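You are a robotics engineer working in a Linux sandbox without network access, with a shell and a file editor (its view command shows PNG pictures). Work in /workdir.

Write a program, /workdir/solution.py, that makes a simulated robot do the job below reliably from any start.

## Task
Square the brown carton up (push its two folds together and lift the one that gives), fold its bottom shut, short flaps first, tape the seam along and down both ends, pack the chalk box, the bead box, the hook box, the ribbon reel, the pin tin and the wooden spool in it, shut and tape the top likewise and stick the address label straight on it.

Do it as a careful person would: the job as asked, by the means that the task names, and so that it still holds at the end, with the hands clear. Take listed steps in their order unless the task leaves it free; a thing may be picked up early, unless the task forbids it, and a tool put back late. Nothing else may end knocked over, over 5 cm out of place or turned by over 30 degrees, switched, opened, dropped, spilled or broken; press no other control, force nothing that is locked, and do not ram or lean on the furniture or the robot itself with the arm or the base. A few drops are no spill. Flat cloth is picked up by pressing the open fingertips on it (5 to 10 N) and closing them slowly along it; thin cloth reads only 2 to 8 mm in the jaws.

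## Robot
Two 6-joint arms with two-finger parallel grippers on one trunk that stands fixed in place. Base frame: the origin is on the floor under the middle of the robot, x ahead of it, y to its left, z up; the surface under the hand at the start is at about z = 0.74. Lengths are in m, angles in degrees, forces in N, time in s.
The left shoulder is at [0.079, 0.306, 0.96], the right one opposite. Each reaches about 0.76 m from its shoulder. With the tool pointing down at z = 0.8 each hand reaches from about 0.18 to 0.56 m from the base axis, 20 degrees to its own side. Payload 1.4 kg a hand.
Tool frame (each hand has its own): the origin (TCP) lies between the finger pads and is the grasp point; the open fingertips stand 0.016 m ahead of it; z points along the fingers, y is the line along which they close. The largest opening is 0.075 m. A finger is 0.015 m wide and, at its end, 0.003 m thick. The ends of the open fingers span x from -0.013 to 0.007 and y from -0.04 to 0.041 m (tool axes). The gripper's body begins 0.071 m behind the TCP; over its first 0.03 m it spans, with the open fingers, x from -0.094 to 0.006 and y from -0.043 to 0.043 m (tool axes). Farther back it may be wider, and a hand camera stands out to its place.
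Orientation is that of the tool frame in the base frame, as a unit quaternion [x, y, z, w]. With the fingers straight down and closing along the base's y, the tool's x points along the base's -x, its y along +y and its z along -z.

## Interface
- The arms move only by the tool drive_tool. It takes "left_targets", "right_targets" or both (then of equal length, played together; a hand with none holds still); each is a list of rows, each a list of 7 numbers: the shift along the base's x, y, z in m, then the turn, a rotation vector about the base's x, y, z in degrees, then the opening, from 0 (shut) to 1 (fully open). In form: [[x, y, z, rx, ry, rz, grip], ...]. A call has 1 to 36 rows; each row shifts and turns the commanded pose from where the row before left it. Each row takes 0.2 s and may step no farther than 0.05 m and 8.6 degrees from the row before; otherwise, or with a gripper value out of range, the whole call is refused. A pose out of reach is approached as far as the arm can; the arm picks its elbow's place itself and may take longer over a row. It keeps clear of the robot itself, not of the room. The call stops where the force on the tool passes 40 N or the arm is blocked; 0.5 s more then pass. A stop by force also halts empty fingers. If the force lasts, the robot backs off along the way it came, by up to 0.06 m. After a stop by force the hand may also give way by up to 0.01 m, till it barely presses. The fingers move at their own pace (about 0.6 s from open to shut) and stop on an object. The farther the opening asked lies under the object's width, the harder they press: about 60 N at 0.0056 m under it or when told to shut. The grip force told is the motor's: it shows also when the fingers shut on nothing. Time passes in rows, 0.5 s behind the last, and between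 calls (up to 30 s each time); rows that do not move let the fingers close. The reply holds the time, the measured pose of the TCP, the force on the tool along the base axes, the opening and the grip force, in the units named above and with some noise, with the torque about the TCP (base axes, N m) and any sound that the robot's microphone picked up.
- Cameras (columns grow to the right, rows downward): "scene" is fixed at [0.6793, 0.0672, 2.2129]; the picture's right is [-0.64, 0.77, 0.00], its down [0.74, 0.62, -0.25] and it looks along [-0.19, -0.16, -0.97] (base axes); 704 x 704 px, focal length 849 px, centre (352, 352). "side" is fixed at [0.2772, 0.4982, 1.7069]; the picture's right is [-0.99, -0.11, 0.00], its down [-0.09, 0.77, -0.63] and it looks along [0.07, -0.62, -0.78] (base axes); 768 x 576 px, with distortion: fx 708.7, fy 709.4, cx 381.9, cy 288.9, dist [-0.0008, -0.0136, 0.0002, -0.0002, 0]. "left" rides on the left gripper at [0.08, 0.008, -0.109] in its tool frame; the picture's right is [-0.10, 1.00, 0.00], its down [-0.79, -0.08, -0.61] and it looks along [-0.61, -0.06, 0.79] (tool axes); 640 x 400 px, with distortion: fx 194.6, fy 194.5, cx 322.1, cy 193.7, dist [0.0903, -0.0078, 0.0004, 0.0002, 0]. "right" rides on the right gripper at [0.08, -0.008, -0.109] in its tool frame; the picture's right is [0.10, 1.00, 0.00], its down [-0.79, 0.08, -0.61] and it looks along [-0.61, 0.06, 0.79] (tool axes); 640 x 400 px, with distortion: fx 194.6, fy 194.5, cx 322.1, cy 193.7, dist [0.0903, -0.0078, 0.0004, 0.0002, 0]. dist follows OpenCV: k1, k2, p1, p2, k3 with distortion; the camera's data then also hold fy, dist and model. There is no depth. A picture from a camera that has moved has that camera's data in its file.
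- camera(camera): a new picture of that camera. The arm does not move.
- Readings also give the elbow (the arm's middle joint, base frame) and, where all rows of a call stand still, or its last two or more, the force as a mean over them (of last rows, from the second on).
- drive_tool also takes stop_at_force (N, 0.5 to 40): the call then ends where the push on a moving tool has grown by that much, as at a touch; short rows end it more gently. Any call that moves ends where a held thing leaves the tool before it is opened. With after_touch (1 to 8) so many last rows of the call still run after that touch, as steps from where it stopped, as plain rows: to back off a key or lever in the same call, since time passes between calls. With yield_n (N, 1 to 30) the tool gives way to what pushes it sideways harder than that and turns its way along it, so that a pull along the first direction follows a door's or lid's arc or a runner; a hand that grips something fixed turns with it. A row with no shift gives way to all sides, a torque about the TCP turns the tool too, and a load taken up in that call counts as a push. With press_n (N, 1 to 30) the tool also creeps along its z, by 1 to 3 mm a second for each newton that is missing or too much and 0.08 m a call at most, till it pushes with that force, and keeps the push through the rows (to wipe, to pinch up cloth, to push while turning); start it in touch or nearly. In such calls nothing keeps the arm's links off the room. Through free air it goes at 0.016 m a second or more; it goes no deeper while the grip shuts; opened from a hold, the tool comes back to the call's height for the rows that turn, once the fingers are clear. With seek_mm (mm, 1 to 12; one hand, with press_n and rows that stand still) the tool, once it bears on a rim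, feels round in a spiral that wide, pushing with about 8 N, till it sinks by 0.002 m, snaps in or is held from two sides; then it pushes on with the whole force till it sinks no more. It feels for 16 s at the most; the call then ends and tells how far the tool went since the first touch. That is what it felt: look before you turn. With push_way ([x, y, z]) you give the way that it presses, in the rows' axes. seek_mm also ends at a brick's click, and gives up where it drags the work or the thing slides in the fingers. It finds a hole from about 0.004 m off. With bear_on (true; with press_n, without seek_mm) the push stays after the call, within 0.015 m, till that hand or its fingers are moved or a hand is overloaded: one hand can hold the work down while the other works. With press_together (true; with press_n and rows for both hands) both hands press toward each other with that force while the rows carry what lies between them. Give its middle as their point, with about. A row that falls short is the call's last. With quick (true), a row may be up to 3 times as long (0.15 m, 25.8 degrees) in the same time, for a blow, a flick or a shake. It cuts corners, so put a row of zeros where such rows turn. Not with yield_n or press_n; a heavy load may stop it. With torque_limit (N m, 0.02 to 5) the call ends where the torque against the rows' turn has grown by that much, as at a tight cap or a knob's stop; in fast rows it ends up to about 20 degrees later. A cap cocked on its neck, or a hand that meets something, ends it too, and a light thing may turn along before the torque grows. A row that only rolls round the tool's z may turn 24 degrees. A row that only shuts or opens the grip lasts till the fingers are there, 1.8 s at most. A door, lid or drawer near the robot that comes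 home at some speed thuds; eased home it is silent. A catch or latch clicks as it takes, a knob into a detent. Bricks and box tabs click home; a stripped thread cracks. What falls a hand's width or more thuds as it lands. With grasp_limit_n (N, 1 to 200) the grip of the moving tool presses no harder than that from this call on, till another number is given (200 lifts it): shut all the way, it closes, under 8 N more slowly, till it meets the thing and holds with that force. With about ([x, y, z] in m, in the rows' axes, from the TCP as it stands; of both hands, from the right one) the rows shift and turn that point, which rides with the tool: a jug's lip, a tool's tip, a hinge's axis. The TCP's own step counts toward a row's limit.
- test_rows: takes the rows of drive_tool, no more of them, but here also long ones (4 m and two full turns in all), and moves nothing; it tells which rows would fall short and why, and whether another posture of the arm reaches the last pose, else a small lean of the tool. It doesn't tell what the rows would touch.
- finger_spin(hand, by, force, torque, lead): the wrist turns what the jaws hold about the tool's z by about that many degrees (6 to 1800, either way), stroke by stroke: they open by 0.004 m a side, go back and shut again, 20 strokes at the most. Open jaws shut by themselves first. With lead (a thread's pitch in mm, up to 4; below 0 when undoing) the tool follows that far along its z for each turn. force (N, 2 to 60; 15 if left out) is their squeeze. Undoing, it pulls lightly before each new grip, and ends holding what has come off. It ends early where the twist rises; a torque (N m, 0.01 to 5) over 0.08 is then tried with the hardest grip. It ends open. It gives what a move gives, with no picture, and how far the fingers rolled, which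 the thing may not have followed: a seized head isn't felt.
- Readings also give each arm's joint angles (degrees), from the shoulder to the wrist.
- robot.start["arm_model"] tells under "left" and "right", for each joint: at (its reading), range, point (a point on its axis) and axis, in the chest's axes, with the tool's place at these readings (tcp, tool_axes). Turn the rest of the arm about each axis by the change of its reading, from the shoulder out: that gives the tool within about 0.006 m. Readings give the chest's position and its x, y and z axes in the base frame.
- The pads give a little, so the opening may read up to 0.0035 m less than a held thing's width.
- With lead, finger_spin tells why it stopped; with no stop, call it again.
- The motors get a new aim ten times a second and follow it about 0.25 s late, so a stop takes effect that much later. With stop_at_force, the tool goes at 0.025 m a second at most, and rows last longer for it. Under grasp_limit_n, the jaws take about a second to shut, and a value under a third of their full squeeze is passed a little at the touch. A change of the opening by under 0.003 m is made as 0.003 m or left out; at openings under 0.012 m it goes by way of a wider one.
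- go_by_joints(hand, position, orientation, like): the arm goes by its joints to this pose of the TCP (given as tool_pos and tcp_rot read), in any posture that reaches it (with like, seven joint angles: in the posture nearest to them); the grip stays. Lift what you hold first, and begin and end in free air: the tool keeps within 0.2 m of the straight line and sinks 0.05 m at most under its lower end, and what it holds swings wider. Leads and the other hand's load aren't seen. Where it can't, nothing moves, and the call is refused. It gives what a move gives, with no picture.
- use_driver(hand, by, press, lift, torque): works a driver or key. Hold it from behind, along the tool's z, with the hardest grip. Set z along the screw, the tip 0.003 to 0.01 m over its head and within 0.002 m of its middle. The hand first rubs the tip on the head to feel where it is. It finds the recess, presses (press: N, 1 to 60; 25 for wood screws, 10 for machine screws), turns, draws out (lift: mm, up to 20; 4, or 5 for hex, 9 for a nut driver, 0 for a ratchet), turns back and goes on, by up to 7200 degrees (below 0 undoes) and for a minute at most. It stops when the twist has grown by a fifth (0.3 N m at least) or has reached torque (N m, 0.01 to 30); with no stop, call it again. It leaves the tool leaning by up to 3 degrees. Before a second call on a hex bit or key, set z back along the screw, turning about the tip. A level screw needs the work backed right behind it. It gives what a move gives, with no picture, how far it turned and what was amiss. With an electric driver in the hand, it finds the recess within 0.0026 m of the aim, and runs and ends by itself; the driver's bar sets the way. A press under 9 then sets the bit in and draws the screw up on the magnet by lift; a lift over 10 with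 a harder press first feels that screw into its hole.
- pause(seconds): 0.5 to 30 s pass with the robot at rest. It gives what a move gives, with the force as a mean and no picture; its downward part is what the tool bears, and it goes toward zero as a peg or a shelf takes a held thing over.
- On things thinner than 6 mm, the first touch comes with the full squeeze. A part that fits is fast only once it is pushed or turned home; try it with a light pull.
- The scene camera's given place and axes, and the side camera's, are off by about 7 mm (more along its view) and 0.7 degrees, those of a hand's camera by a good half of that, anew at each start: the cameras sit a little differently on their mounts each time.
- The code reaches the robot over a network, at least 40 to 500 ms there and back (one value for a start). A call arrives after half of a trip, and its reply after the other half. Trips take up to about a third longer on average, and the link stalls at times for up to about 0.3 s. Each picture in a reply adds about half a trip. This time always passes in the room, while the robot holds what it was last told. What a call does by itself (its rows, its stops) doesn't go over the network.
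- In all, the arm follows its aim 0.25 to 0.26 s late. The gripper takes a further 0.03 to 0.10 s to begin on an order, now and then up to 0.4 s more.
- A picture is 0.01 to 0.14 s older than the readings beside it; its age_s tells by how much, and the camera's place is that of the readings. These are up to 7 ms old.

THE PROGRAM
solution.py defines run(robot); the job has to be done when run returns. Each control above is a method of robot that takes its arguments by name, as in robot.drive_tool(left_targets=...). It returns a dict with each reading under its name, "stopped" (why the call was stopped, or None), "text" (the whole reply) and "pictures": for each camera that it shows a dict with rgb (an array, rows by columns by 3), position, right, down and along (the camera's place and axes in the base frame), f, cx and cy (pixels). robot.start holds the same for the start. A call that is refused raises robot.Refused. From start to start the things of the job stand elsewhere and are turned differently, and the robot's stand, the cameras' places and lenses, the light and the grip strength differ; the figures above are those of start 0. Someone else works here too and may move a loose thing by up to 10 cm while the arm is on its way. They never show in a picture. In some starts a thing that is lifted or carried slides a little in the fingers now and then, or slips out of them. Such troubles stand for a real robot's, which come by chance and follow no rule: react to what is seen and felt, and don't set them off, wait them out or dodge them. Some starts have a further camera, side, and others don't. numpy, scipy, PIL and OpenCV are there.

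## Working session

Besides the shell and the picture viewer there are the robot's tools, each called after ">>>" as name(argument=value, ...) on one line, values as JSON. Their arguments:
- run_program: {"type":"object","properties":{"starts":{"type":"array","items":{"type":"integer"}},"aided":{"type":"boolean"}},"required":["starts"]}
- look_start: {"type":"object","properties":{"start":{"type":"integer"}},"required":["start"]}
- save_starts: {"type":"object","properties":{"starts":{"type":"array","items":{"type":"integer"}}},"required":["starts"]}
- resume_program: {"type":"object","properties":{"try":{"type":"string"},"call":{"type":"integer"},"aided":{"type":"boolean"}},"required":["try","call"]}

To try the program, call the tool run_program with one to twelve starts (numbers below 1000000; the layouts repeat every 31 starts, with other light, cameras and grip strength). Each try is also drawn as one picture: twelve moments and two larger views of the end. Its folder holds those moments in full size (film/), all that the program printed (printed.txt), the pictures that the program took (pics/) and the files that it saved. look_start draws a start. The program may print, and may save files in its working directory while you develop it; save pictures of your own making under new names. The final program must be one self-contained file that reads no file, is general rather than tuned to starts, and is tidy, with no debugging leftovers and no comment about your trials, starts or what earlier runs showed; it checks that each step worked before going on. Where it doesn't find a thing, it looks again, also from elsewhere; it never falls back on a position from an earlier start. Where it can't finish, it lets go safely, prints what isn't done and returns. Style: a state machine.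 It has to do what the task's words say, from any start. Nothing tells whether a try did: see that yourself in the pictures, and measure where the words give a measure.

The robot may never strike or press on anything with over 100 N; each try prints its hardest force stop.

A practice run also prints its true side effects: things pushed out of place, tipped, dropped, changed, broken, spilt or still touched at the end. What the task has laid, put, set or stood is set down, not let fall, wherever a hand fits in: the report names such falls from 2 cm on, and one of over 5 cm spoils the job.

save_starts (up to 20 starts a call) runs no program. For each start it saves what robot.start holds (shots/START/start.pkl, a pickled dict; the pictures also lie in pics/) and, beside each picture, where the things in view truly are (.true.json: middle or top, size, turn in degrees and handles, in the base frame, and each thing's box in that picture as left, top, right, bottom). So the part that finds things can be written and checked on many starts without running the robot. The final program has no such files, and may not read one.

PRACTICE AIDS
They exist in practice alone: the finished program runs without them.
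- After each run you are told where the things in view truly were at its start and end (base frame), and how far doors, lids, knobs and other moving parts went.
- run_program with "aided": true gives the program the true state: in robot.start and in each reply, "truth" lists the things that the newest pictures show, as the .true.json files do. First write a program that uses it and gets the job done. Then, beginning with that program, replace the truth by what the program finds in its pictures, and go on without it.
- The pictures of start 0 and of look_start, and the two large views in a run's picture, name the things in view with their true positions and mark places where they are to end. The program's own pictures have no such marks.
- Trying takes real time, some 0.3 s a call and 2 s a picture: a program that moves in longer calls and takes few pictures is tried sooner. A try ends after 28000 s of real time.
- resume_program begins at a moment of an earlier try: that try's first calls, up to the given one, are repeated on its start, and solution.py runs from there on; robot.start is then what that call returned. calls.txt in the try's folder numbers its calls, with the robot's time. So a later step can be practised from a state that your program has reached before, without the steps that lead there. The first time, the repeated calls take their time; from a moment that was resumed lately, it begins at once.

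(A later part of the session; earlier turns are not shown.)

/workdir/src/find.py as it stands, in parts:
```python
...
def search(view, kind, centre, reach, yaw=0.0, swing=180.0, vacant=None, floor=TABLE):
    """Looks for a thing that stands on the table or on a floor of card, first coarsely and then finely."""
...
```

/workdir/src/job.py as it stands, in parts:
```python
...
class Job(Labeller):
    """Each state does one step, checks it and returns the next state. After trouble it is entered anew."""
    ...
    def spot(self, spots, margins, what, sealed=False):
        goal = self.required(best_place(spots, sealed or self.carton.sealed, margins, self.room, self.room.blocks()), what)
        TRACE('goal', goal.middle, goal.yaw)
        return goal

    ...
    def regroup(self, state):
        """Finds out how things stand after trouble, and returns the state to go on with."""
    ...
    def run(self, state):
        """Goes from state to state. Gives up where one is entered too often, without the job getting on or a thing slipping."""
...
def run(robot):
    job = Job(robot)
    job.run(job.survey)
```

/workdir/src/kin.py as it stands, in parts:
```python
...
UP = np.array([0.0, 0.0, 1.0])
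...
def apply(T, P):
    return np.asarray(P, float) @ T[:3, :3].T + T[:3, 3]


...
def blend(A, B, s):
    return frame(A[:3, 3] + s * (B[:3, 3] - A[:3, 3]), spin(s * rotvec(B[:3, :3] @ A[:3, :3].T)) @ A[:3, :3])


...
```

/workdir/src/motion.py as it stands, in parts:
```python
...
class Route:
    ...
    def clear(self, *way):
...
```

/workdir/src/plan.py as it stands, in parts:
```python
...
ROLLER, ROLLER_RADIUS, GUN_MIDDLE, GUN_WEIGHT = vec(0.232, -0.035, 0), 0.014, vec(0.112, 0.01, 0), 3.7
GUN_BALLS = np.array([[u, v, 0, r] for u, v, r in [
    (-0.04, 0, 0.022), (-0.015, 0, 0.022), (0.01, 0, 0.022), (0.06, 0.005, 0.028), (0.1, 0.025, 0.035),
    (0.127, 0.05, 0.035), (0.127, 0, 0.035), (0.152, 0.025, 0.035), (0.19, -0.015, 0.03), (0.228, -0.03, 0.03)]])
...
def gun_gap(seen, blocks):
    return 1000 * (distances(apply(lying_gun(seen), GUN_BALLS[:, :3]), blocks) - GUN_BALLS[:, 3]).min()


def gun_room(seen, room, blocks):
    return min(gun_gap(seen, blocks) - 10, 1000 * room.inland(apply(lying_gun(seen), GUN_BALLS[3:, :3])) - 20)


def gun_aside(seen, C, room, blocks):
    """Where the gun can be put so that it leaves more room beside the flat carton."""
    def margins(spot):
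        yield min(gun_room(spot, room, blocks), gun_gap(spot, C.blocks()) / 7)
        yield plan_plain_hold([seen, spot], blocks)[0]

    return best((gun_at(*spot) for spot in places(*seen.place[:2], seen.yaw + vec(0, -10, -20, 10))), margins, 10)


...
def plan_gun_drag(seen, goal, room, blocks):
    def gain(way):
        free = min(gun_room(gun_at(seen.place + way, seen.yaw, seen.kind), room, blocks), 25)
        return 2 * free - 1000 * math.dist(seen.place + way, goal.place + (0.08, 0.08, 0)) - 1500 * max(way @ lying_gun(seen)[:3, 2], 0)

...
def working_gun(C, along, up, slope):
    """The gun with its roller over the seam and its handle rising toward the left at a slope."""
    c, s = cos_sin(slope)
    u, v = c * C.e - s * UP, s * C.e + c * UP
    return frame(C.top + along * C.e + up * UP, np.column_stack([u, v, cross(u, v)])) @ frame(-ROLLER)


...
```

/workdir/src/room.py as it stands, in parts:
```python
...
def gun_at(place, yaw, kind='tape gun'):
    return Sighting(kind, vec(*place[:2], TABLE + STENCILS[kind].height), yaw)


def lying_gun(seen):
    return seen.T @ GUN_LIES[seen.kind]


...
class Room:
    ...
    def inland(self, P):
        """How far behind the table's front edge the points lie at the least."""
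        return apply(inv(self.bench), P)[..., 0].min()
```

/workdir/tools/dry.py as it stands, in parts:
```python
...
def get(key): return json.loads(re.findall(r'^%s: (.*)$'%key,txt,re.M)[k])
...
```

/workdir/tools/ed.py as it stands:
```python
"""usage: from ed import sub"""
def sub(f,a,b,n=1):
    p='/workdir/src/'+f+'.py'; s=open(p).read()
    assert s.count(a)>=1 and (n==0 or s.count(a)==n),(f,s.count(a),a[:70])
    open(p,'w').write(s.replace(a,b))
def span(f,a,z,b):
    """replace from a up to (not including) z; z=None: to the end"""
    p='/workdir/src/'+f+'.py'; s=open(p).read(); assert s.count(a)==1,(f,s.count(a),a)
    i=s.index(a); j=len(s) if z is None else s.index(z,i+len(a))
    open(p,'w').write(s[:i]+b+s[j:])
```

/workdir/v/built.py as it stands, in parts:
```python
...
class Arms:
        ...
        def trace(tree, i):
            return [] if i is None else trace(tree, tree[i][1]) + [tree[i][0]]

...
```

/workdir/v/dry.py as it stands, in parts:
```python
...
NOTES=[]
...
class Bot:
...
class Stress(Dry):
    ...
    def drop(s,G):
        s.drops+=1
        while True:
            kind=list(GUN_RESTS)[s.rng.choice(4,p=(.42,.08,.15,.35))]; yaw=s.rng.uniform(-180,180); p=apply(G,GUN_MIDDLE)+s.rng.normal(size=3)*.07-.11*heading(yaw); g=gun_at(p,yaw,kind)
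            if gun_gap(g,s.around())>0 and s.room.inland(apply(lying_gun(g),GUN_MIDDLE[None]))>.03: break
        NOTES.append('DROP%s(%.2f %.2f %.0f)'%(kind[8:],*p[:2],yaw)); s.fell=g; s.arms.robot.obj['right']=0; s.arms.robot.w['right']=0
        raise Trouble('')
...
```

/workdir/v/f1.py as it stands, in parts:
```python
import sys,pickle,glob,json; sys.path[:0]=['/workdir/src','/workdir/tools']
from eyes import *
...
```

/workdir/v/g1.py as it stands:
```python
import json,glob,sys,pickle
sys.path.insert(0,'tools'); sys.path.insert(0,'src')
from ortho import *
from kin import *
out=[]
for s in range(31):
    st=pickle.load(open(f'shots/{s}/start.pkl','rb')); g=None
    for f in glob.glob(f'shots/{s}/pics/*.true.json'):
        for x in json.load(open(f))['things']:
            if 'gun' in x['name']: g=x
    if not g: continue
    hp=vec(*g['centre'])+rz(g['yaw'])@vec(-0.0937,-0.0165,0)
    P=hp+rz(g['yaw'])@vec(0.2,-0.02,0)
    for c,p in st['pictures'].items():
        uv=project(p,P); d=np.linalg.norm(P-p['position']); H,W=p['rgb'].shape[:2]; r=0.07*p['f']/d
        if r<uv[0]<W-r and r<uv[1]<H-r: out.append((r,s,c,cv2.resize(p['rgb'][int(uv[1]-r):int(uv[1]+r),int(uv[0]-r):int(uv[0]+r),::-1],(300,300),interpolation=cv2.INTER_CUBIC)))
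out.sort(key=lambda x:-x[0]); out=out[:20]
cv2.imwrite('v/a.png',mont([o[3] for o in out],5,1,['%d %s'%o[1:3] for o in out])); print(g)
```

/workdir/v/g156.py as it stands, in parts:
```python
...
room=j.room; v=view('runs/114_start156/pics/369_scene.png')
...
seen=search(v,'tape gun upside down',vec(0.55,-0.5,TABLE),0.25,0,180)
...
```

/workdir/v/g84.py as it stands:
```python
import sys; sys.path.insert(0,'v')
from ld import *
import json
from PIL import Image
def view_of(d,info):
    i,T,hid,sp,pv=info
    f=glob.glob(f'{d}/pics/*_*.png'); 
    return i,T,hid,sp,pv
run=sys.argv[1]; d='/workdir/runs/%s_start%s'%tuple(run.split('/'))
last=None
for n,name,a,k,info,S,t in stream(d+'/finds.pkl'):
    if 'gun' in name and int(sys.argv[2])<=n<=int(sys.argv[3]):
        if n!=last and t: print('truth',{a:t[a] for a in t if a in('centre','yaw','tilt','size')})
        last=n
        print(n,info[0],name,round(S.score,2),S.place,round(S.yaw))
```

```bash
cd /workdir && cat > v/e1.py <<'EOF'
import sys; sys.path.insert(0,'/workdir/tools')
from ed import *
span('plan','def gun_room(seen, room, blocks):','def gun_aside','''def gun_inland(seen, room):
    """The margin of a lying gun to the table's edge. A gun on edge also stands on the end of its handle."""
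    G = lying_gun(seen)
    first, berth = (0, 0.06) if abs(G[2, 1]) > 0.5 else (3, 0.025)
    return 1000 * (room.inland(apply(G, GUN_BALLS[first:, :3])) - berth)


def gun_room(seen, room, blocks):
    return min(gun_gap(seen, blocks) - 10, gun_inland(seen, room))


''')
sub('plan','''        free = min(gun_room(gun_at(seen.place + way, seen.yaw, seen.kind), room, blocks), 25)
''','''        drawn = gun_at(seen.place + way, seen.yaw, seen.kind)
        free = min(gun_gap(drawn, blocks) - 10, 5 * (gun_inland(drawn, room) - 10), 25)
''')
EOF
python3 v/e1.py && python3 v/g156.py; ls v/*.py | head -100; cat src/x_drop.py; cat tools/dr.sh
```

```text
[ 0.343 -0.782  0.74 ] -1.5040393323746457 C [ 0.537 -0.273  0.866] -52.459226742812206 gun [ 0.575 -0.588  0.766] 134.58328500983447 0.8385017514228821 home [ 0.469 -0.651  0.769] 5.471630744039594
goal [ 0.429 -0.631  0.769] 30
2 1.4412167072296143 [[ 0.906  0.    -0.423  0.015]
 [-0.     1.     0.     0.   ]
 [ 0.423 -0.     0.906  0.   ]
 [ 0.     0.     0.     1.   ]] tape gun on its roll [ 0.56  -0.58   0.771] -135 (0.025, 15) 11.981769437061565
[[0.237 0.235 0.016]
 [0.221 0.218 0.025]
 [0.205 0.201 0.034]
 [0.172 0.166 0.048]
 [0.141 0.133 0.043]
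 [0.117 0.109 0.03 ]
 [0.13  0.122 0.076]
 [0.107 0.098 0.062]
 [0.093 0.083 0.113]
 [0.072 0.061 0.141]]
v/across.py
v/all.py
v/built.py
v/c1.py
v/c2.py
v/c3.py
v/c4.py
v/c5.py
v/c6.py
v/c7.py
v/c8.py
v/c9.py
v/cal.py
v/cal3.py
v/cuts.py
v/d1.py
v/d2.py
v/d3.py
v/d4.py
v/d5.py
v/d6.py
v/d7.py
v/d8.py
v/d9.py
v/dry.py
v/e1.py
v/f1.py
v/firstend.py
v/g1.py
v/g156.py
v/g84.py
v/gf.py
v/gun1.py
v/gun2.py
v/gun3.py
v/gun4.py
v/items.py
v/k1.py
v/k2.py
v/kp.py
v/lastend.py
v/lay.py
v/ld.py
v/maps.py
v/moved.py
v/p1.py
v/p2.py
v/p3.py
v/p4.py
v/p5.py
v/p6.py
v/p7.py
v/q1.py
v/q2.py
v/q3.py
v/r1.py
v/rooms.py
v/s1.py
v/s4.py
v/seq.py
v/t1.py
v/t10.py
v/t2.py
v/t3.py
v/t4.py
v/t5.py
v/t6.py
v/t7.py
v/t8.py
v/t9.py
v/top.py
v/tops.py
v/why.py
v/x150.py
from job import *
import builtins
def f(self):
    rng=np.random.default_rng(SEED); n=[0]
    def tape_seam():
        n[0]+=1; arms=self.arms
        if n[0]>N: raise ValueError('enough')
        T=working_gun(self.carton,0.155,-0.055,88)@self.hold; run=arms.run; got=[]
        arms.run=lambda paths:got.append(paths['right']); arms.travel('right',T,self.around(),step=0.025); del arms.run
        k=int(len(got[0])*rng.uniform(0.35,1)); arms.run({'right':got[0][:k]}); arms.play({'right':got[0][k-1:k+1]},{'right':0.045}); arms.play({'right':[arms.cmd['right']]*5},{'right':0})
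        raise Trouble('dropped at %d/%d'%(k,len(got[0])))
    Job.tape_seam=lambda s:tape_seam()
    mg=Job.move_gun
    def move(s,goal): g=s.room.seen['tape gun']; print('Done move',g.kind[8:],g.place[:2].round(3),round(g.yaw),round(g.score,2)); return mg(s,goal)
    Job.move_gun=move
    import job; job.TRIES=40
    gu=Job.regroup; c=[0,0]
    def regroup(s,st):
        c[0]=c[0]+1 if c[1]==n[0] else 0; c[1]=n[0]
        if c[0]>1: raise ValueError('stuck')
        return gu(s,st)
    Job.regroup=regroup
    return self.tape
SEED,N=1,6
#!/bin/bash
# dr.sh seed layouts... : dry runs, prints only those with remarks
export OMP_NUM_THREADS=1 OPENBLAS_NUM_THREADS=1; s=$1; shift; L=(${@:-$(seq 0 30)}); A=(); B=()
for i in ${!L[@]}; do if ((i%2)); then A+=(${L[i]}); else B+=(${L[i]}); fi; done
python3 /workdir/v/dry.py $s ${A[@]} > /tmp/d0.txt 2>&1 & python3 /workdir/v/dry.py $s ${B[@]} > /tmp/d1.txt 2>&1; wait
cat /tmp/d0.txt /tmp/d1.txt | grep -v "lifts[0-9]*  | Done" | sed 's/there is no room to/NR/g; s/required:[0-9]*<req:[0-9]*<//g; s/Trouble in //g' | cut -c1-330
```

```bash
cd /workdir && ls -la v/gun*.py v/gf.py v/g84.py v/g1.py && cat v/gun4.py && echo ---- && cat v/gf.py && echo ---- && cat v/dry.py | head -150; sed -n '/^def clear_of_gun/,/^def /p' src/plan.py
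```

```text
-rw-r--r-- 1 agent agent  926 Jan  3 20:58 v/g1.py
-rw-r--r-- 1 agent agent  569 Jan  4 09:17 v/g84.py
-rw-r--r-- 1 agent agent  913 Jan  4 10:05 v/gf.py
-rw-r--r-- 1 agent agent  834 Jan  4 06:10 v/gun1.py
-rw-r--r-- 1 agent agent  576 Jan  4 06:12 v/gun2.py
-rw-r--r-- 1 agent agent  562 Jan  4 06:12 v/gun3.py
-rw-r--r-- 1 agent agent 1223 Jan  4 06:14 v/gun4.py
from ld import *
import re,collections
rng=np.random.default_rng(int(sys.argv[1])); res=collections.Counter(); ts=[]
for d in sorted(glob.glob('/workdir/runs/101_*')+glob.glob('/workdir/runs/099_*'))[int(sys.argv[1])%2::2]:
    ns=re.findall(r'== take_gun call (\d+)',open(d+'/trace.txt').read())
    if not ns: continue
    run=d.split('/')[-1].replace('_start','/'); j=load(run,int(ns[0])); blocks=j.around('tape gun'); m,goal=gun_rest(j.gun_home,j.room,blocks)
    for kind in list(GUN_LIES)*2:
        while True:
            yaw=rng.uniform(-180,180); c=vec(rng.uniform(.33,.6),rng.uniform(-.62,-.3),0); S=gun_at(c-0.11*heading(yaw),yaw,kind)
            if gun_gap(S,blocks)>0: break
        S0=S; out='loop'
        for i in range(5):
            m,h=plan_plain_hold([S,goal],blocks)
            if m>0.5: out='ok%d'%i; break
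            t=time.time(); m,o=plan_righting(S,goal,j.room,blocks); ts.append(time.time()-t)
            if m<0.5: tk=max(min(gun_margins(S,h,blocks)) for h in plain_holds(S.kind)); out='notake' if tk<0 else 'noput%d'%i; print(run,S.kind,S.place[:2],round(S.yaw),out,round(tk)); break
            S=o[1]
        res[kind[8:],out]+=1
print(sorted(res.items()),np.percentile(ts,[50,90,100]))
----
import sys,glob,pickle,re,os
sys.path.insert(0,'/workdir/src')
def stream(p):
    f=open(p,'rb')
    while True:
        try: yield pickle.load(f)
        except EOFError: return
for d in sorted(glob.glob('runs/10[1-9]_*')):
    if not os.path.exists(d+'/calls.pkl'): continue
    log={int(l.split()[0]):l for l in open(d+'/log.txt')}
    F=[];T=0;drops=0;tp=None;Ti=0;di=0
    for n,k,kw,r in stream(d+'/calls.pkl'):
        l=log.get(n,'')
        if 'roll' in l and 'left the tool' not in l: F.append(r['right_grasp_force'])
        w=l.split()[2]
        if tp is not None:
            dt=0.2*max(len(kw.get('right_targets',[])),len(kw.get('left_targets',[])))+0.5
            if re.search('tape_seam|lay_gun|roll|lift_gun',w) and r['right_grasp_force']>20: T+=r['time_s']-tp; drops+='left the tool' in l
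        tp=r['time_s']
    if F: print(d[5:],'grip %.0f'%(sum(F)/len(F)),'held %.0f s'%T,'drops',drops)
----
"""kinematic dry run: dry.py [-v] seed layouts..."""
import sys,time,builtins,traceback; sys.path[:0]=['/workdir/src','/workdir/v']
import kin; V='-v' in sys.argv; A=[a for a in sys.argv[1:] if a!='-v']; import os; STRESS=os.environ.get('STRESS','')
NOTES=[]
def TR(*a):
    if V: print('   ',*[np.round(x,3) if isinstance(x,(float,np.ndarray)) else x for x in a])
kin.TRACE=TR
from job import *
import job as J,job2,job3,job4,job5,job1
from rooms import room,flat
class Bot:
    class Refused(Exception): pass
    def __init__(s): s.T={h:chain(READ_BASES[h],vec(18*SIDE[h],7,103,70,0,0))[-1] for h in HANDS}; s.w=dict.fromkeys(HANDS,.075); s.obj=dict.fromkeys(HANDS,0); s.t=0
    def pause(s,**k):
        r=dict(stopped=None,text='')
        for h in HANDS: r.update({h+'_tool_pos':s.T[h][:3,3],h+'_tcp_rot':Rot.from_matrix(s.T[h][:3,:3]).as_quat(),h+'_grip_width':s.w[h],h+'_force':[0,0,0]})
        return r
    def drive_tool(s,**k):
        for h in HANDS:
            for r in k.get(h+'_targets',[]):
                s.T[h]=frame(s.T[h][:3,3]+r[:3],spin(r[3:6])@s.T[h][:3,:3]); s.t+=.2
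                if r[6]>0: s.obj[h]=0
                s.w[h]=max(r[6]*OPEN,s.obj[h])
        s.t+=.8; return s.pause()
class Dry(Job):
    def survey(s):
        s.arms.true_up({h:Truing(h,s.rng.normal(size=23)*(seed>0)) for h in HANDS}); s.room=room(s.lay); s.carton=flat(s.lay); s.gun_home=s.room.seen['tape gun']; s.eyes.scene_eye=vec(.68,.07,2.2)
        s.arms.feel=lambda h,step,trail:(s.arms.shift(h,3*step),s.arms.tip(h)[2]+(0.004 if step[:2].any() else -0.002))[1]
        g=s.arms.grip
        def grip(h,o,**k):
            if o==0: s.arms.robot.obj[h]=s.wide
            g(h,o,**k)
        s.arms.grip=grip; s.park(); return s.clear_bench
    def locate(s,spread,watchers=HANDS,cameras=(),guesses=()):
        for h in watchers: s.eyes.watch(h,s.carton.middle,.16,s.around()) or NOTES.append('nowatch')
        if len(guesses)==2 and guesses[1].f[2]<-0.08 and abs(guesses[1].w[2])>.5: s.carton=guesses[1]
        elif watchers: d=np.zeros(11); d[[0,1,5]]=s.rng.normal(size=3)*(.004,.004,1.2)*(seed>0); s.carton=s.carton.nudged(d)
        if s.carton.flaps['N']==88: s.carton=s.carton.but(**SHUT)
        return s.carton
    def review(s): pass
    def open_up(s,push): Job.open_up(s,push); s.carton=s.carton.but(skew=72)
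    def note(s,*a): pass
    def approach(s,h,n,hover,o): s.go(h,hover(s.room.seen[n]),o); s.wide=0.021 if 'gun' in n else s.wide; return s.room.seen[n]
    def pinch(s,h,f): s.wide=.0035; Job.pinch(s,h,f)
    def lift_item(s,n,take): s.wide=girth(s.room.seen[n].kind,take[1]); s.lifts+=1; Job.lift_item(s,n,take)
    def strips(s): return [5]
    def peel(s): s.wide=0; Job.peel(s)
    def views_of_label(s,p): yield type('V',(),dict(camera=''))
    def find_label(s): return label_place(s.carton)
job5.search_hanging=lambda v,L:(1,np.eye(4))
rq=Job.required
def req(j,plan,what):
    if plan[0]<(0.5 if STRESS else 4) and (what!='take an item' or STRESS): NOTES.append('%s %.0f'%(what,plan[0]))
    return rq(j,plan,what)
Job.required=req
builtins.PEEK=lambda *a:None
builtins.BLAME=lambda: print('     at','<'.join('%s:%d'%(f.name,f.lineno) for f in traceback.extract_tb(sys.exc_info()[2])[:1:-1]))
def CP(j,st):
    t=time.process_time(); 
    if t-j.t>12: NOTES.append('cpu %s %.0f'%(j.st,t-j.t))
    j.t,j.st=t,st.__name__; V and print('==',st.__name__)
builtins.CHECKPOINT=CP
class Stress(Dry):
    def jolt(s,big=0.06):
        if 'c' not in STRESS or s.carton.w[2]<0.99 and abs(s.carton.f[2])<0.99: return
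        size=(.03,.03,12) if s.rng.random()<big else (.006,.006,2.5)
        for _ in range(20):
            C=s.carton; d=s.rng.normal(size=3)*size; C=C.but(shifted(about(C.middle,rz(d[2]))@C.T,vec(*d[:2],0)))
            if free_room(C,s.room,s.room.blocks())>-7: s.carton=C; size[2]>5 and NOTES.append('JOLT '+s.st); break
    def raise_up(s,g): Job.raise_up(s,g); s.jolt()
    def swing_over(s): Job.swing_over(s); s.jolt(.15)
    def press_short_flaps(s): Job.press_short_flaps(s); s.jolt()
    def bend(s,k,a,g=None): Job.bend(s,k,a,g); k=='F' and s.jolt()
    def tape_seam(s):
        if 'g' in STRESS and s.rng.random()<.6/(1+3*s.drops): s.drop(blend(lying_gun(s.gun_place),working_gun(s.carton,.15,0,88),min(1,s.rng.uniform(.1,1.2))))
        Job.tape_seam(s); s.jolt(.15)
    def drop(s,G):
        s.drops+=1
        while True:
            kind=list(GUN_RESTS)[s.rng.choice(4,p=(.42,.08,.15,.35))]; yaw=s.rng.uniform(-180,180); p=apply(G,GUN_MIDDLE)+s.rng.normal(size=3)*.07-.11*heading(yaw); g=gun_at(p,yaw,kind)
            if gun_gap(g,s.around())>0 and s.room.inland(apply(lying_gun(g),GUN_MIDDLE[None]))>.03: break
        NOTES.append('DROP%s(%.2f %.2f %.0f)'%(kind[8:],*p[:2],yaw)); s.fell=g; s.arms.robot.obj['right']=0; s.arms.robot.w['right']=0
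        raise Trouble('')
    def lose(s,n,h): Job.lose(s,n,h); s.room.seen[n]=s.fell
    def scatter(s,n,p,lo,hi,kind):
        for _ in range(300):
            q=p+s.rng.uniform(lo,hi)*heading(s.rng.uniform(0,360)); q[2]=TABLE+.01
            if distances(q[None],s.around(n)+[s.carton.solid()])[0]>STENCILS[kind].radius and s.room.inland(q)>.03: return Sighting(kind,vec(*q[:2],TABLE+STENCILS[kind].height),s.rng.uniform(-90,90)*bool(STENCILS[kind].period))
    def approach(s,h,n,hover,o):
        was=Dry.approach(s,h,n,hover,o)
        if 'i' in STRESS and n in ITEMS and s.rng.random()<.1 and (q:=s.scatter(n,was.place,.03,.1,was.kind)): s.room.seen[n]=q; NOTES.append('MOVE'); raise Trouble('')
        return was
    def lift_gun(s,hold):
        g=s.arms.grip; w=np.abs(hold[:3,1])@GUN_PARTS[0][1].half*2
        s.arms.grip=lambda *a,**k:(setattr(s,'wide',w),g(*a,**k))
        try: Job.lift_gun(s,hold)
        finally: s.arms.grip=g
    def lift_item(s,n,take):
        p=s.room.seen[n].place; Dry.lift_item(s,n,take)
        if 'i' in STRESS and s.rng.random()<.1:
            kinds=[k for k in FALLEN if k.startswith(n)]
            if (q:=s.scatter(n,p,0,.13,kinds[s.rng.integers(len(kinds))])): s.fell=q; s.arms.robot.obj[take[0]]=s.arms.robot.w[take[0]]=0; NOTES.append('FALL'); raise Trouble('')
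    def drag(s,h,T,way,f):
        Job.drag(s,h,T,way,f); NOTES.append('drag'); p=apply(T,TIP)[None]
        n=min([n for n in s.room.seen if n in ITEMS or n=='tape gun']+['C'],key=lambda n:abs(distances(p,[s.carton.solid()] if n=='C' else s.room.shapes(n))[0]))
        for share in (.85,.6,.4,.2,0):
            if n=='C': s.carton=s.carton.but(shifted(s.carton.T,share*way)); break
            w=s.room.seen[n]; g=Sighting(w.kind,w.place+share*way,w.yaw+s.rng.normal()*8*share)
            if n!='tape gun' or gun_gap(g,s.around(n))>min(-3,gun_gap(w,s.around(n))-1): s.room.seen[n]=g; break
    def shift_carton(s,g): NOTES.append('shift '+s.st) if s.st!='turn_round' else 0; Job.shift_carton(s,g)
    drops=0
def make(l):
    j=(Stress if STRESS else Dry)(Bot()); j.lay=l; j.rng=np.random.default_rng(seed*100+l); j.lifts=0; j.t=time.process_time(); return j
seed=int(A[0]) if A else 0
if __name__=='__main__':
  for l in map(int,A[1:]):
    t=time.process_time(); NOTES.clear(); j=make(l); out=[]; real=builtins.print
    if not V: builtins.print=lambda *a:out.append(' '.join(map(str,a)))
    try: j.run(j.survey)
    except Exception: out.append(''.join(traceback.format_exc().splitlines(True)[-5:]))
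    builtins.print=real
    print(l,'t%.0f cpu%.0f lifts%d'%(j.arms.robot.t,time.process_time()-t,j.lifts),'; '.join(k+('*%d'%v if v>1 else '') for k,v in collections.Counter(NOTES).items()),'|',' '.join(o.strip()[:20 if o.startswith('Not') else 500] for o in dict.fromkeys(out) if not(STRESS and (o.endswith(': ') or o.strip().startswith('at ') or 'no room' in o))),flush=True)
def clear_of_gun(C, seen, room):
    """Where a standing carton that hems the gun in can be shifted to, if anywhere."""
    def margins(goal, blocks):
        yield (gun_gap(seen, [goal.solid()]) - now - 20) / 5
        yield 14 - 40 * math.dist(goal.middle[:2], FOLDING_SPOTS[0][0])
        yield 3 * (gun_gap(seen, [C.but(blend(C.T, goal.T, 0.3)).solid()]) - now)
        yield plan_carry(goal, goal, blocks)[0] + 5

    now = gun_gap(seen, [C.solid()])
    if C.w[2] > 0.5 and now < 50:
        margin, goal = best_place(places(*C.middle[:2], C.yaw + vec(0, -12, 12)), C.sealed, margins, room, room.blocks(), 8)
        return goal if margin > 1 else None


def lying_place(C, end, room, blocks):
```

```bash
cd /workdir && cat > v/gdrop.py <<'EOF'
"""gdrop.py seed layouts: gun-drop recovery statistics"""
import os; os.environ['STRESS']='g'
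import copy
from dry import *
import dry
class End(Exception): pass
class G(Stress):
    def tape_seam(s): raise End('ok')
    def give_up(s): raise End('GAVE UP')
    def lay_gun(s,spot,*lean):
        Job.lay_gun(s,spot,*lean); NOTES.append('tip' if any(lean) else 'lay')
        if any(lean): s.room.seen['tape gun']=gun_at(spot.place+s.rng.normal(size=3)*.006,spot.yaw+s.rng.normal()*4,spot.kind)
        s.low=min(s.low,s.edge())
    def edge(s):
        L=lying_gun(s.room.seen['tape gun']); return 1000*s.room.inland(apply(L,np.array([GUN_MIDDLE]+[(-.058,0,0)]*int(abs(L[2,1])>.5))))
    def drag(s,*a):
        was=s.edge(); Stress.drag(s,*a)
        if s.edge()<was-1: s.low=min(s.low,s.edge())
real=builtins.print; res=collections.Counter()
for l in map(int,A[1:]):
    j=G(Bot()); j.lay=l; j.rng=np.random.default_rng(seed*100+l); j.lifts=0; j.t=time.process_time(); j.low=999; out=[]
    builtins.print=lambda *a:out.append(' '.join(map(str,a)))
    try: j.run(j.survey)
    except End: pass
    for k in range(int(os.environ.get('N',6))):
        if 'K' in os.environ and k!=int(os.environ['K']): continue
        s=copy.deepcopy(j); s.rng=np.random.default_rng([seed,l,k]); NOTES.clear(); out.clear(); s.low=999; t=time.process_time()
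        def tape():
            s.drop(blend(lying_gun(s.gun_place),working_gun(s.carton,.15,0,88),min(1,s.rng.uniform(.1,1.2))))
        try: tape()
        except Trouble: pass
        try: s.guesses=[s.carton]; s.run(s.regroup(s.tape))
        except (End,Trouble) as e: r=str(e)
        res[r]+=1; res['low']+=s.low<25; res['steps']+=len(NOTES)
        if r!='ok' or s.low<25 or len(NOTES)>7: real(l,k,r,'low %.0f cpu %.0f'%(s.low,time.process_time()-t),' '.join(NOTES)[:260],flush=True)
real(dict(res))
EOF
export OMP_NUM_THREADS=1 OPENBLAS_NUM_THREADS=1; nproc; (time python3 v/gdrop.py 1 $(seq 0 2 24) > /tmp/g0.txt 2>&1) 2>&1 | grep real & python3 v/gdrop.py 1 $(seq 1 2 25) > /tmp/g1.txt 2>&1; wait; cat /tmp/g0.txt /tmp/g1.txt
```

```text
1
Still running in the background as job /tmp/bash_jobs.1000/e1c358df9fb0 (pid 20273).
```

```bash
cd /workdir && for d in runs/113_*; do echo -n "${d#runs/113_}: "; python3 - "$d" <<'EOF'
import sys,re
out=[];cur=[]
for l in open(sys.argv[1]+'/trace.txt'):
    m=re.search(r'roll \[(.*?)\] \[(.*?)\]',l)
    if m:
        a=list(map(float,m[1].split())); b=list(map(float,m[2].split()))
        cur.append('%3d%s'%(round(b[1]*1000),'*' if 'rip' in l else ' '))
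    if 'rips' in l: out.append(''.join(cur[:27])); cur=[]
print(); print('\n'.join(out))
EOF
done; cat v/across.py
```

```text
start119: 
 -5  -6* -6* -6  -7* -5  -5  -2*  0*  0*  0* -1* -2*  1   0   1*  1*  1   1   1* -4  -5  -4  -2  -6 
 -1   0*  0*  1   1*  4  -2   0*  4*  4*  4*  4*  2*  0   0  -1* -1* -2  -2  -2* -4  -4  -4  -1  -1 
start130: 
 -4  -5* -4* -5  -5* -3  -4  -2*  2*  2*  1* -2* -2*  0   0   1*  0*  0  -1  -1* -5  -4  -4  -2  -4 
 -2  -1*  1*  1   1*  2  -2  -3*  2*  3*  2*  0* -1*  2   1   3*  2*  2   2   2* -2  -1  -1   0  -2 
start135: 
 -3  -4* -4* -4  -4* -1  -3  -2*  0*  0*  1* -2* -2*  0   0   0* -1* -1  -1  -4* -5  -8  -8  -7  -5   0   3 
 -3  -3* -3* -3  -2*  0  -5  -4*  1*  1*  0* -1* -3* -2  -2  -3* -3  -3* -3  -3* -6  -8  -7  -5  -1  -3 
start136: 
 -2  -5* -5* -6  -6* -2  -4   1*  2*  0*  1*  0*  1*  0   0  -1* -2* -2  -2  -2* -4  -4  -4  -2  -5 
 -4  -4* -4* -5* -4* -2  -4   1*  3*  3*  2*  0* -1*  1   1  -1*  0*  0  -1  -1* -4  -6  -5  -2  -4 
start137: 
 -5  -5* -6  -5* -6* -4  -5   1*  1*  1*  1* -1*  0* -1   0  -1* -1* -1  -2  -2* -4  -5  -5  -2  -3 
  0   0*  2*  2   2*  1   0   0*  4*  4*  4*  1*  2*  4   3   3*  3*  4   4   4*  0   1   1   1   0 
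start138: 
 -4  -5* -6* -6  -6* -3  -5   0*  3*  4*  2*  1*  0*  0   0  -2* -3* -3  -3  -3* -3  -5  -4  -4  -2  -3 
 -4  -4* -2* -2  -3* -2  -4  -6* -2*  0* -1* -3* -1*  1   0  -3* -3* -3  -3  -3* -3  -6  -6  -5  -3  -3 
start139: 
 -2  -5* -4* -5  -5* -2  -2   1*  2*  2*  2* -2* -1*  2   2   2*  1   1*  1   1* -4  -2  -2   0  -2 
 -2  -1* -1* -1   0* -1  -3  -2*  3*  3*  1* -1*  0*  3   2   2*  2*  2   2   2* -3  -1  -2  -1   0  -1 
start140: 
 -5  -6* -6* -6  -5* -3  -5  -5*  0* -1* -1* -3* -2*  0   0  -1* -1* -2  -2  -2* -6  -5  -4  -3  -5 
 -1   0*  0*  0   1*  2* -2  -1   4*  3*  3*  2*  0* -3  -2  -1* -1* -1  -2* -4  -4  -4  -1  -1 
start141: 
 -3  -5* -6* -6  -5* -1* -3  -3  -1* -2* -2* -2* -1*  0   0  -2* -1  -2* -1  -1* -2  -4  -4  -2  -3 
 -5  -5* -4* -3  -2* -1  -4  -4*  0*  1*  0* -1* -1* -2  -2  -2* -1*  0   0   0* -3  -2  -3  -1  -2 
start144: 
 -2  -4* -5* -4  -4*  0  -4   1*  3*  2*  1*  0*  0*  1   1  -2* -2  -2* -2  -2* -4  -6  -6  -1  -3 
  1   0*  3*  3   3*  5* -1  -2   0*  1*  2*  1*  1*  5   4   1*  1   1*  1   0*  0  -1   0  -2  -1   2   2 
start145: 
 -7 -10 -16  -3  -5* -5* -6  -5* -3  -5  -5* -1*  0* -1* -3* -2*  0   0  -1* -2  -2* -1  -1* -5  -4  -5  -2 
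 -3  -5* -5* -5  -5* -2  -5  -3* -2* -1* -2* -3* -3*  0  -1   1*  1*  1   2   1* -1  -2  -2  -1  -4 
import sys,glob,re,numpy as np
for d in sorted(glob.glob(sys.argv[1])):
    try: L=open(d+'/trace.txt').read().split('\n')
    except: continue
    out=[];n=0;C=''
    for l in L:
        m=re.match(r'\s+fit@\d+ (\w+) \((.*?)\).*\| (\[.*?\])? ?y?([-\d.]*)',l)
        if m and not out: C='(%s)%s%s'%(m[2],re.sub(' +',' ',m[3] or ''),m[4][:3])
        m=re.match(r'\s+roll \[(.*?)\] \[(.*?)\] (-?\d+) \[(.*)\]',l)
        if m:
            c=np.array(m[1].split(),float); g=np.array(m[2].split(),float)
            if abs(c[0]-0.127)<.002 and abs(c[1]+.046)<1e-4 and c[3]==0: out=[]
            if c[1]<0.015 and (c[2]==38 and c[3]!=1 or c[1]>-0.05 and c[2]!=38): out.append('%.0f%s'%(g[1]*1e3,'*' if abs(c[3])>3 else '_' if c[4]>3 else ''))
        m=re.search(r'peek@\d+ (\[.*?\])?.*gun err\(uvw\) \[(.*?)\]',l)
        if m and out: out.append('<w%s>'%m[2].split()[2])
        if 'rips' in l and out:
            n+=1
            if n<4: print(d[5:].replace('_start','/'),C,' '.join(out))
            out=[]
```

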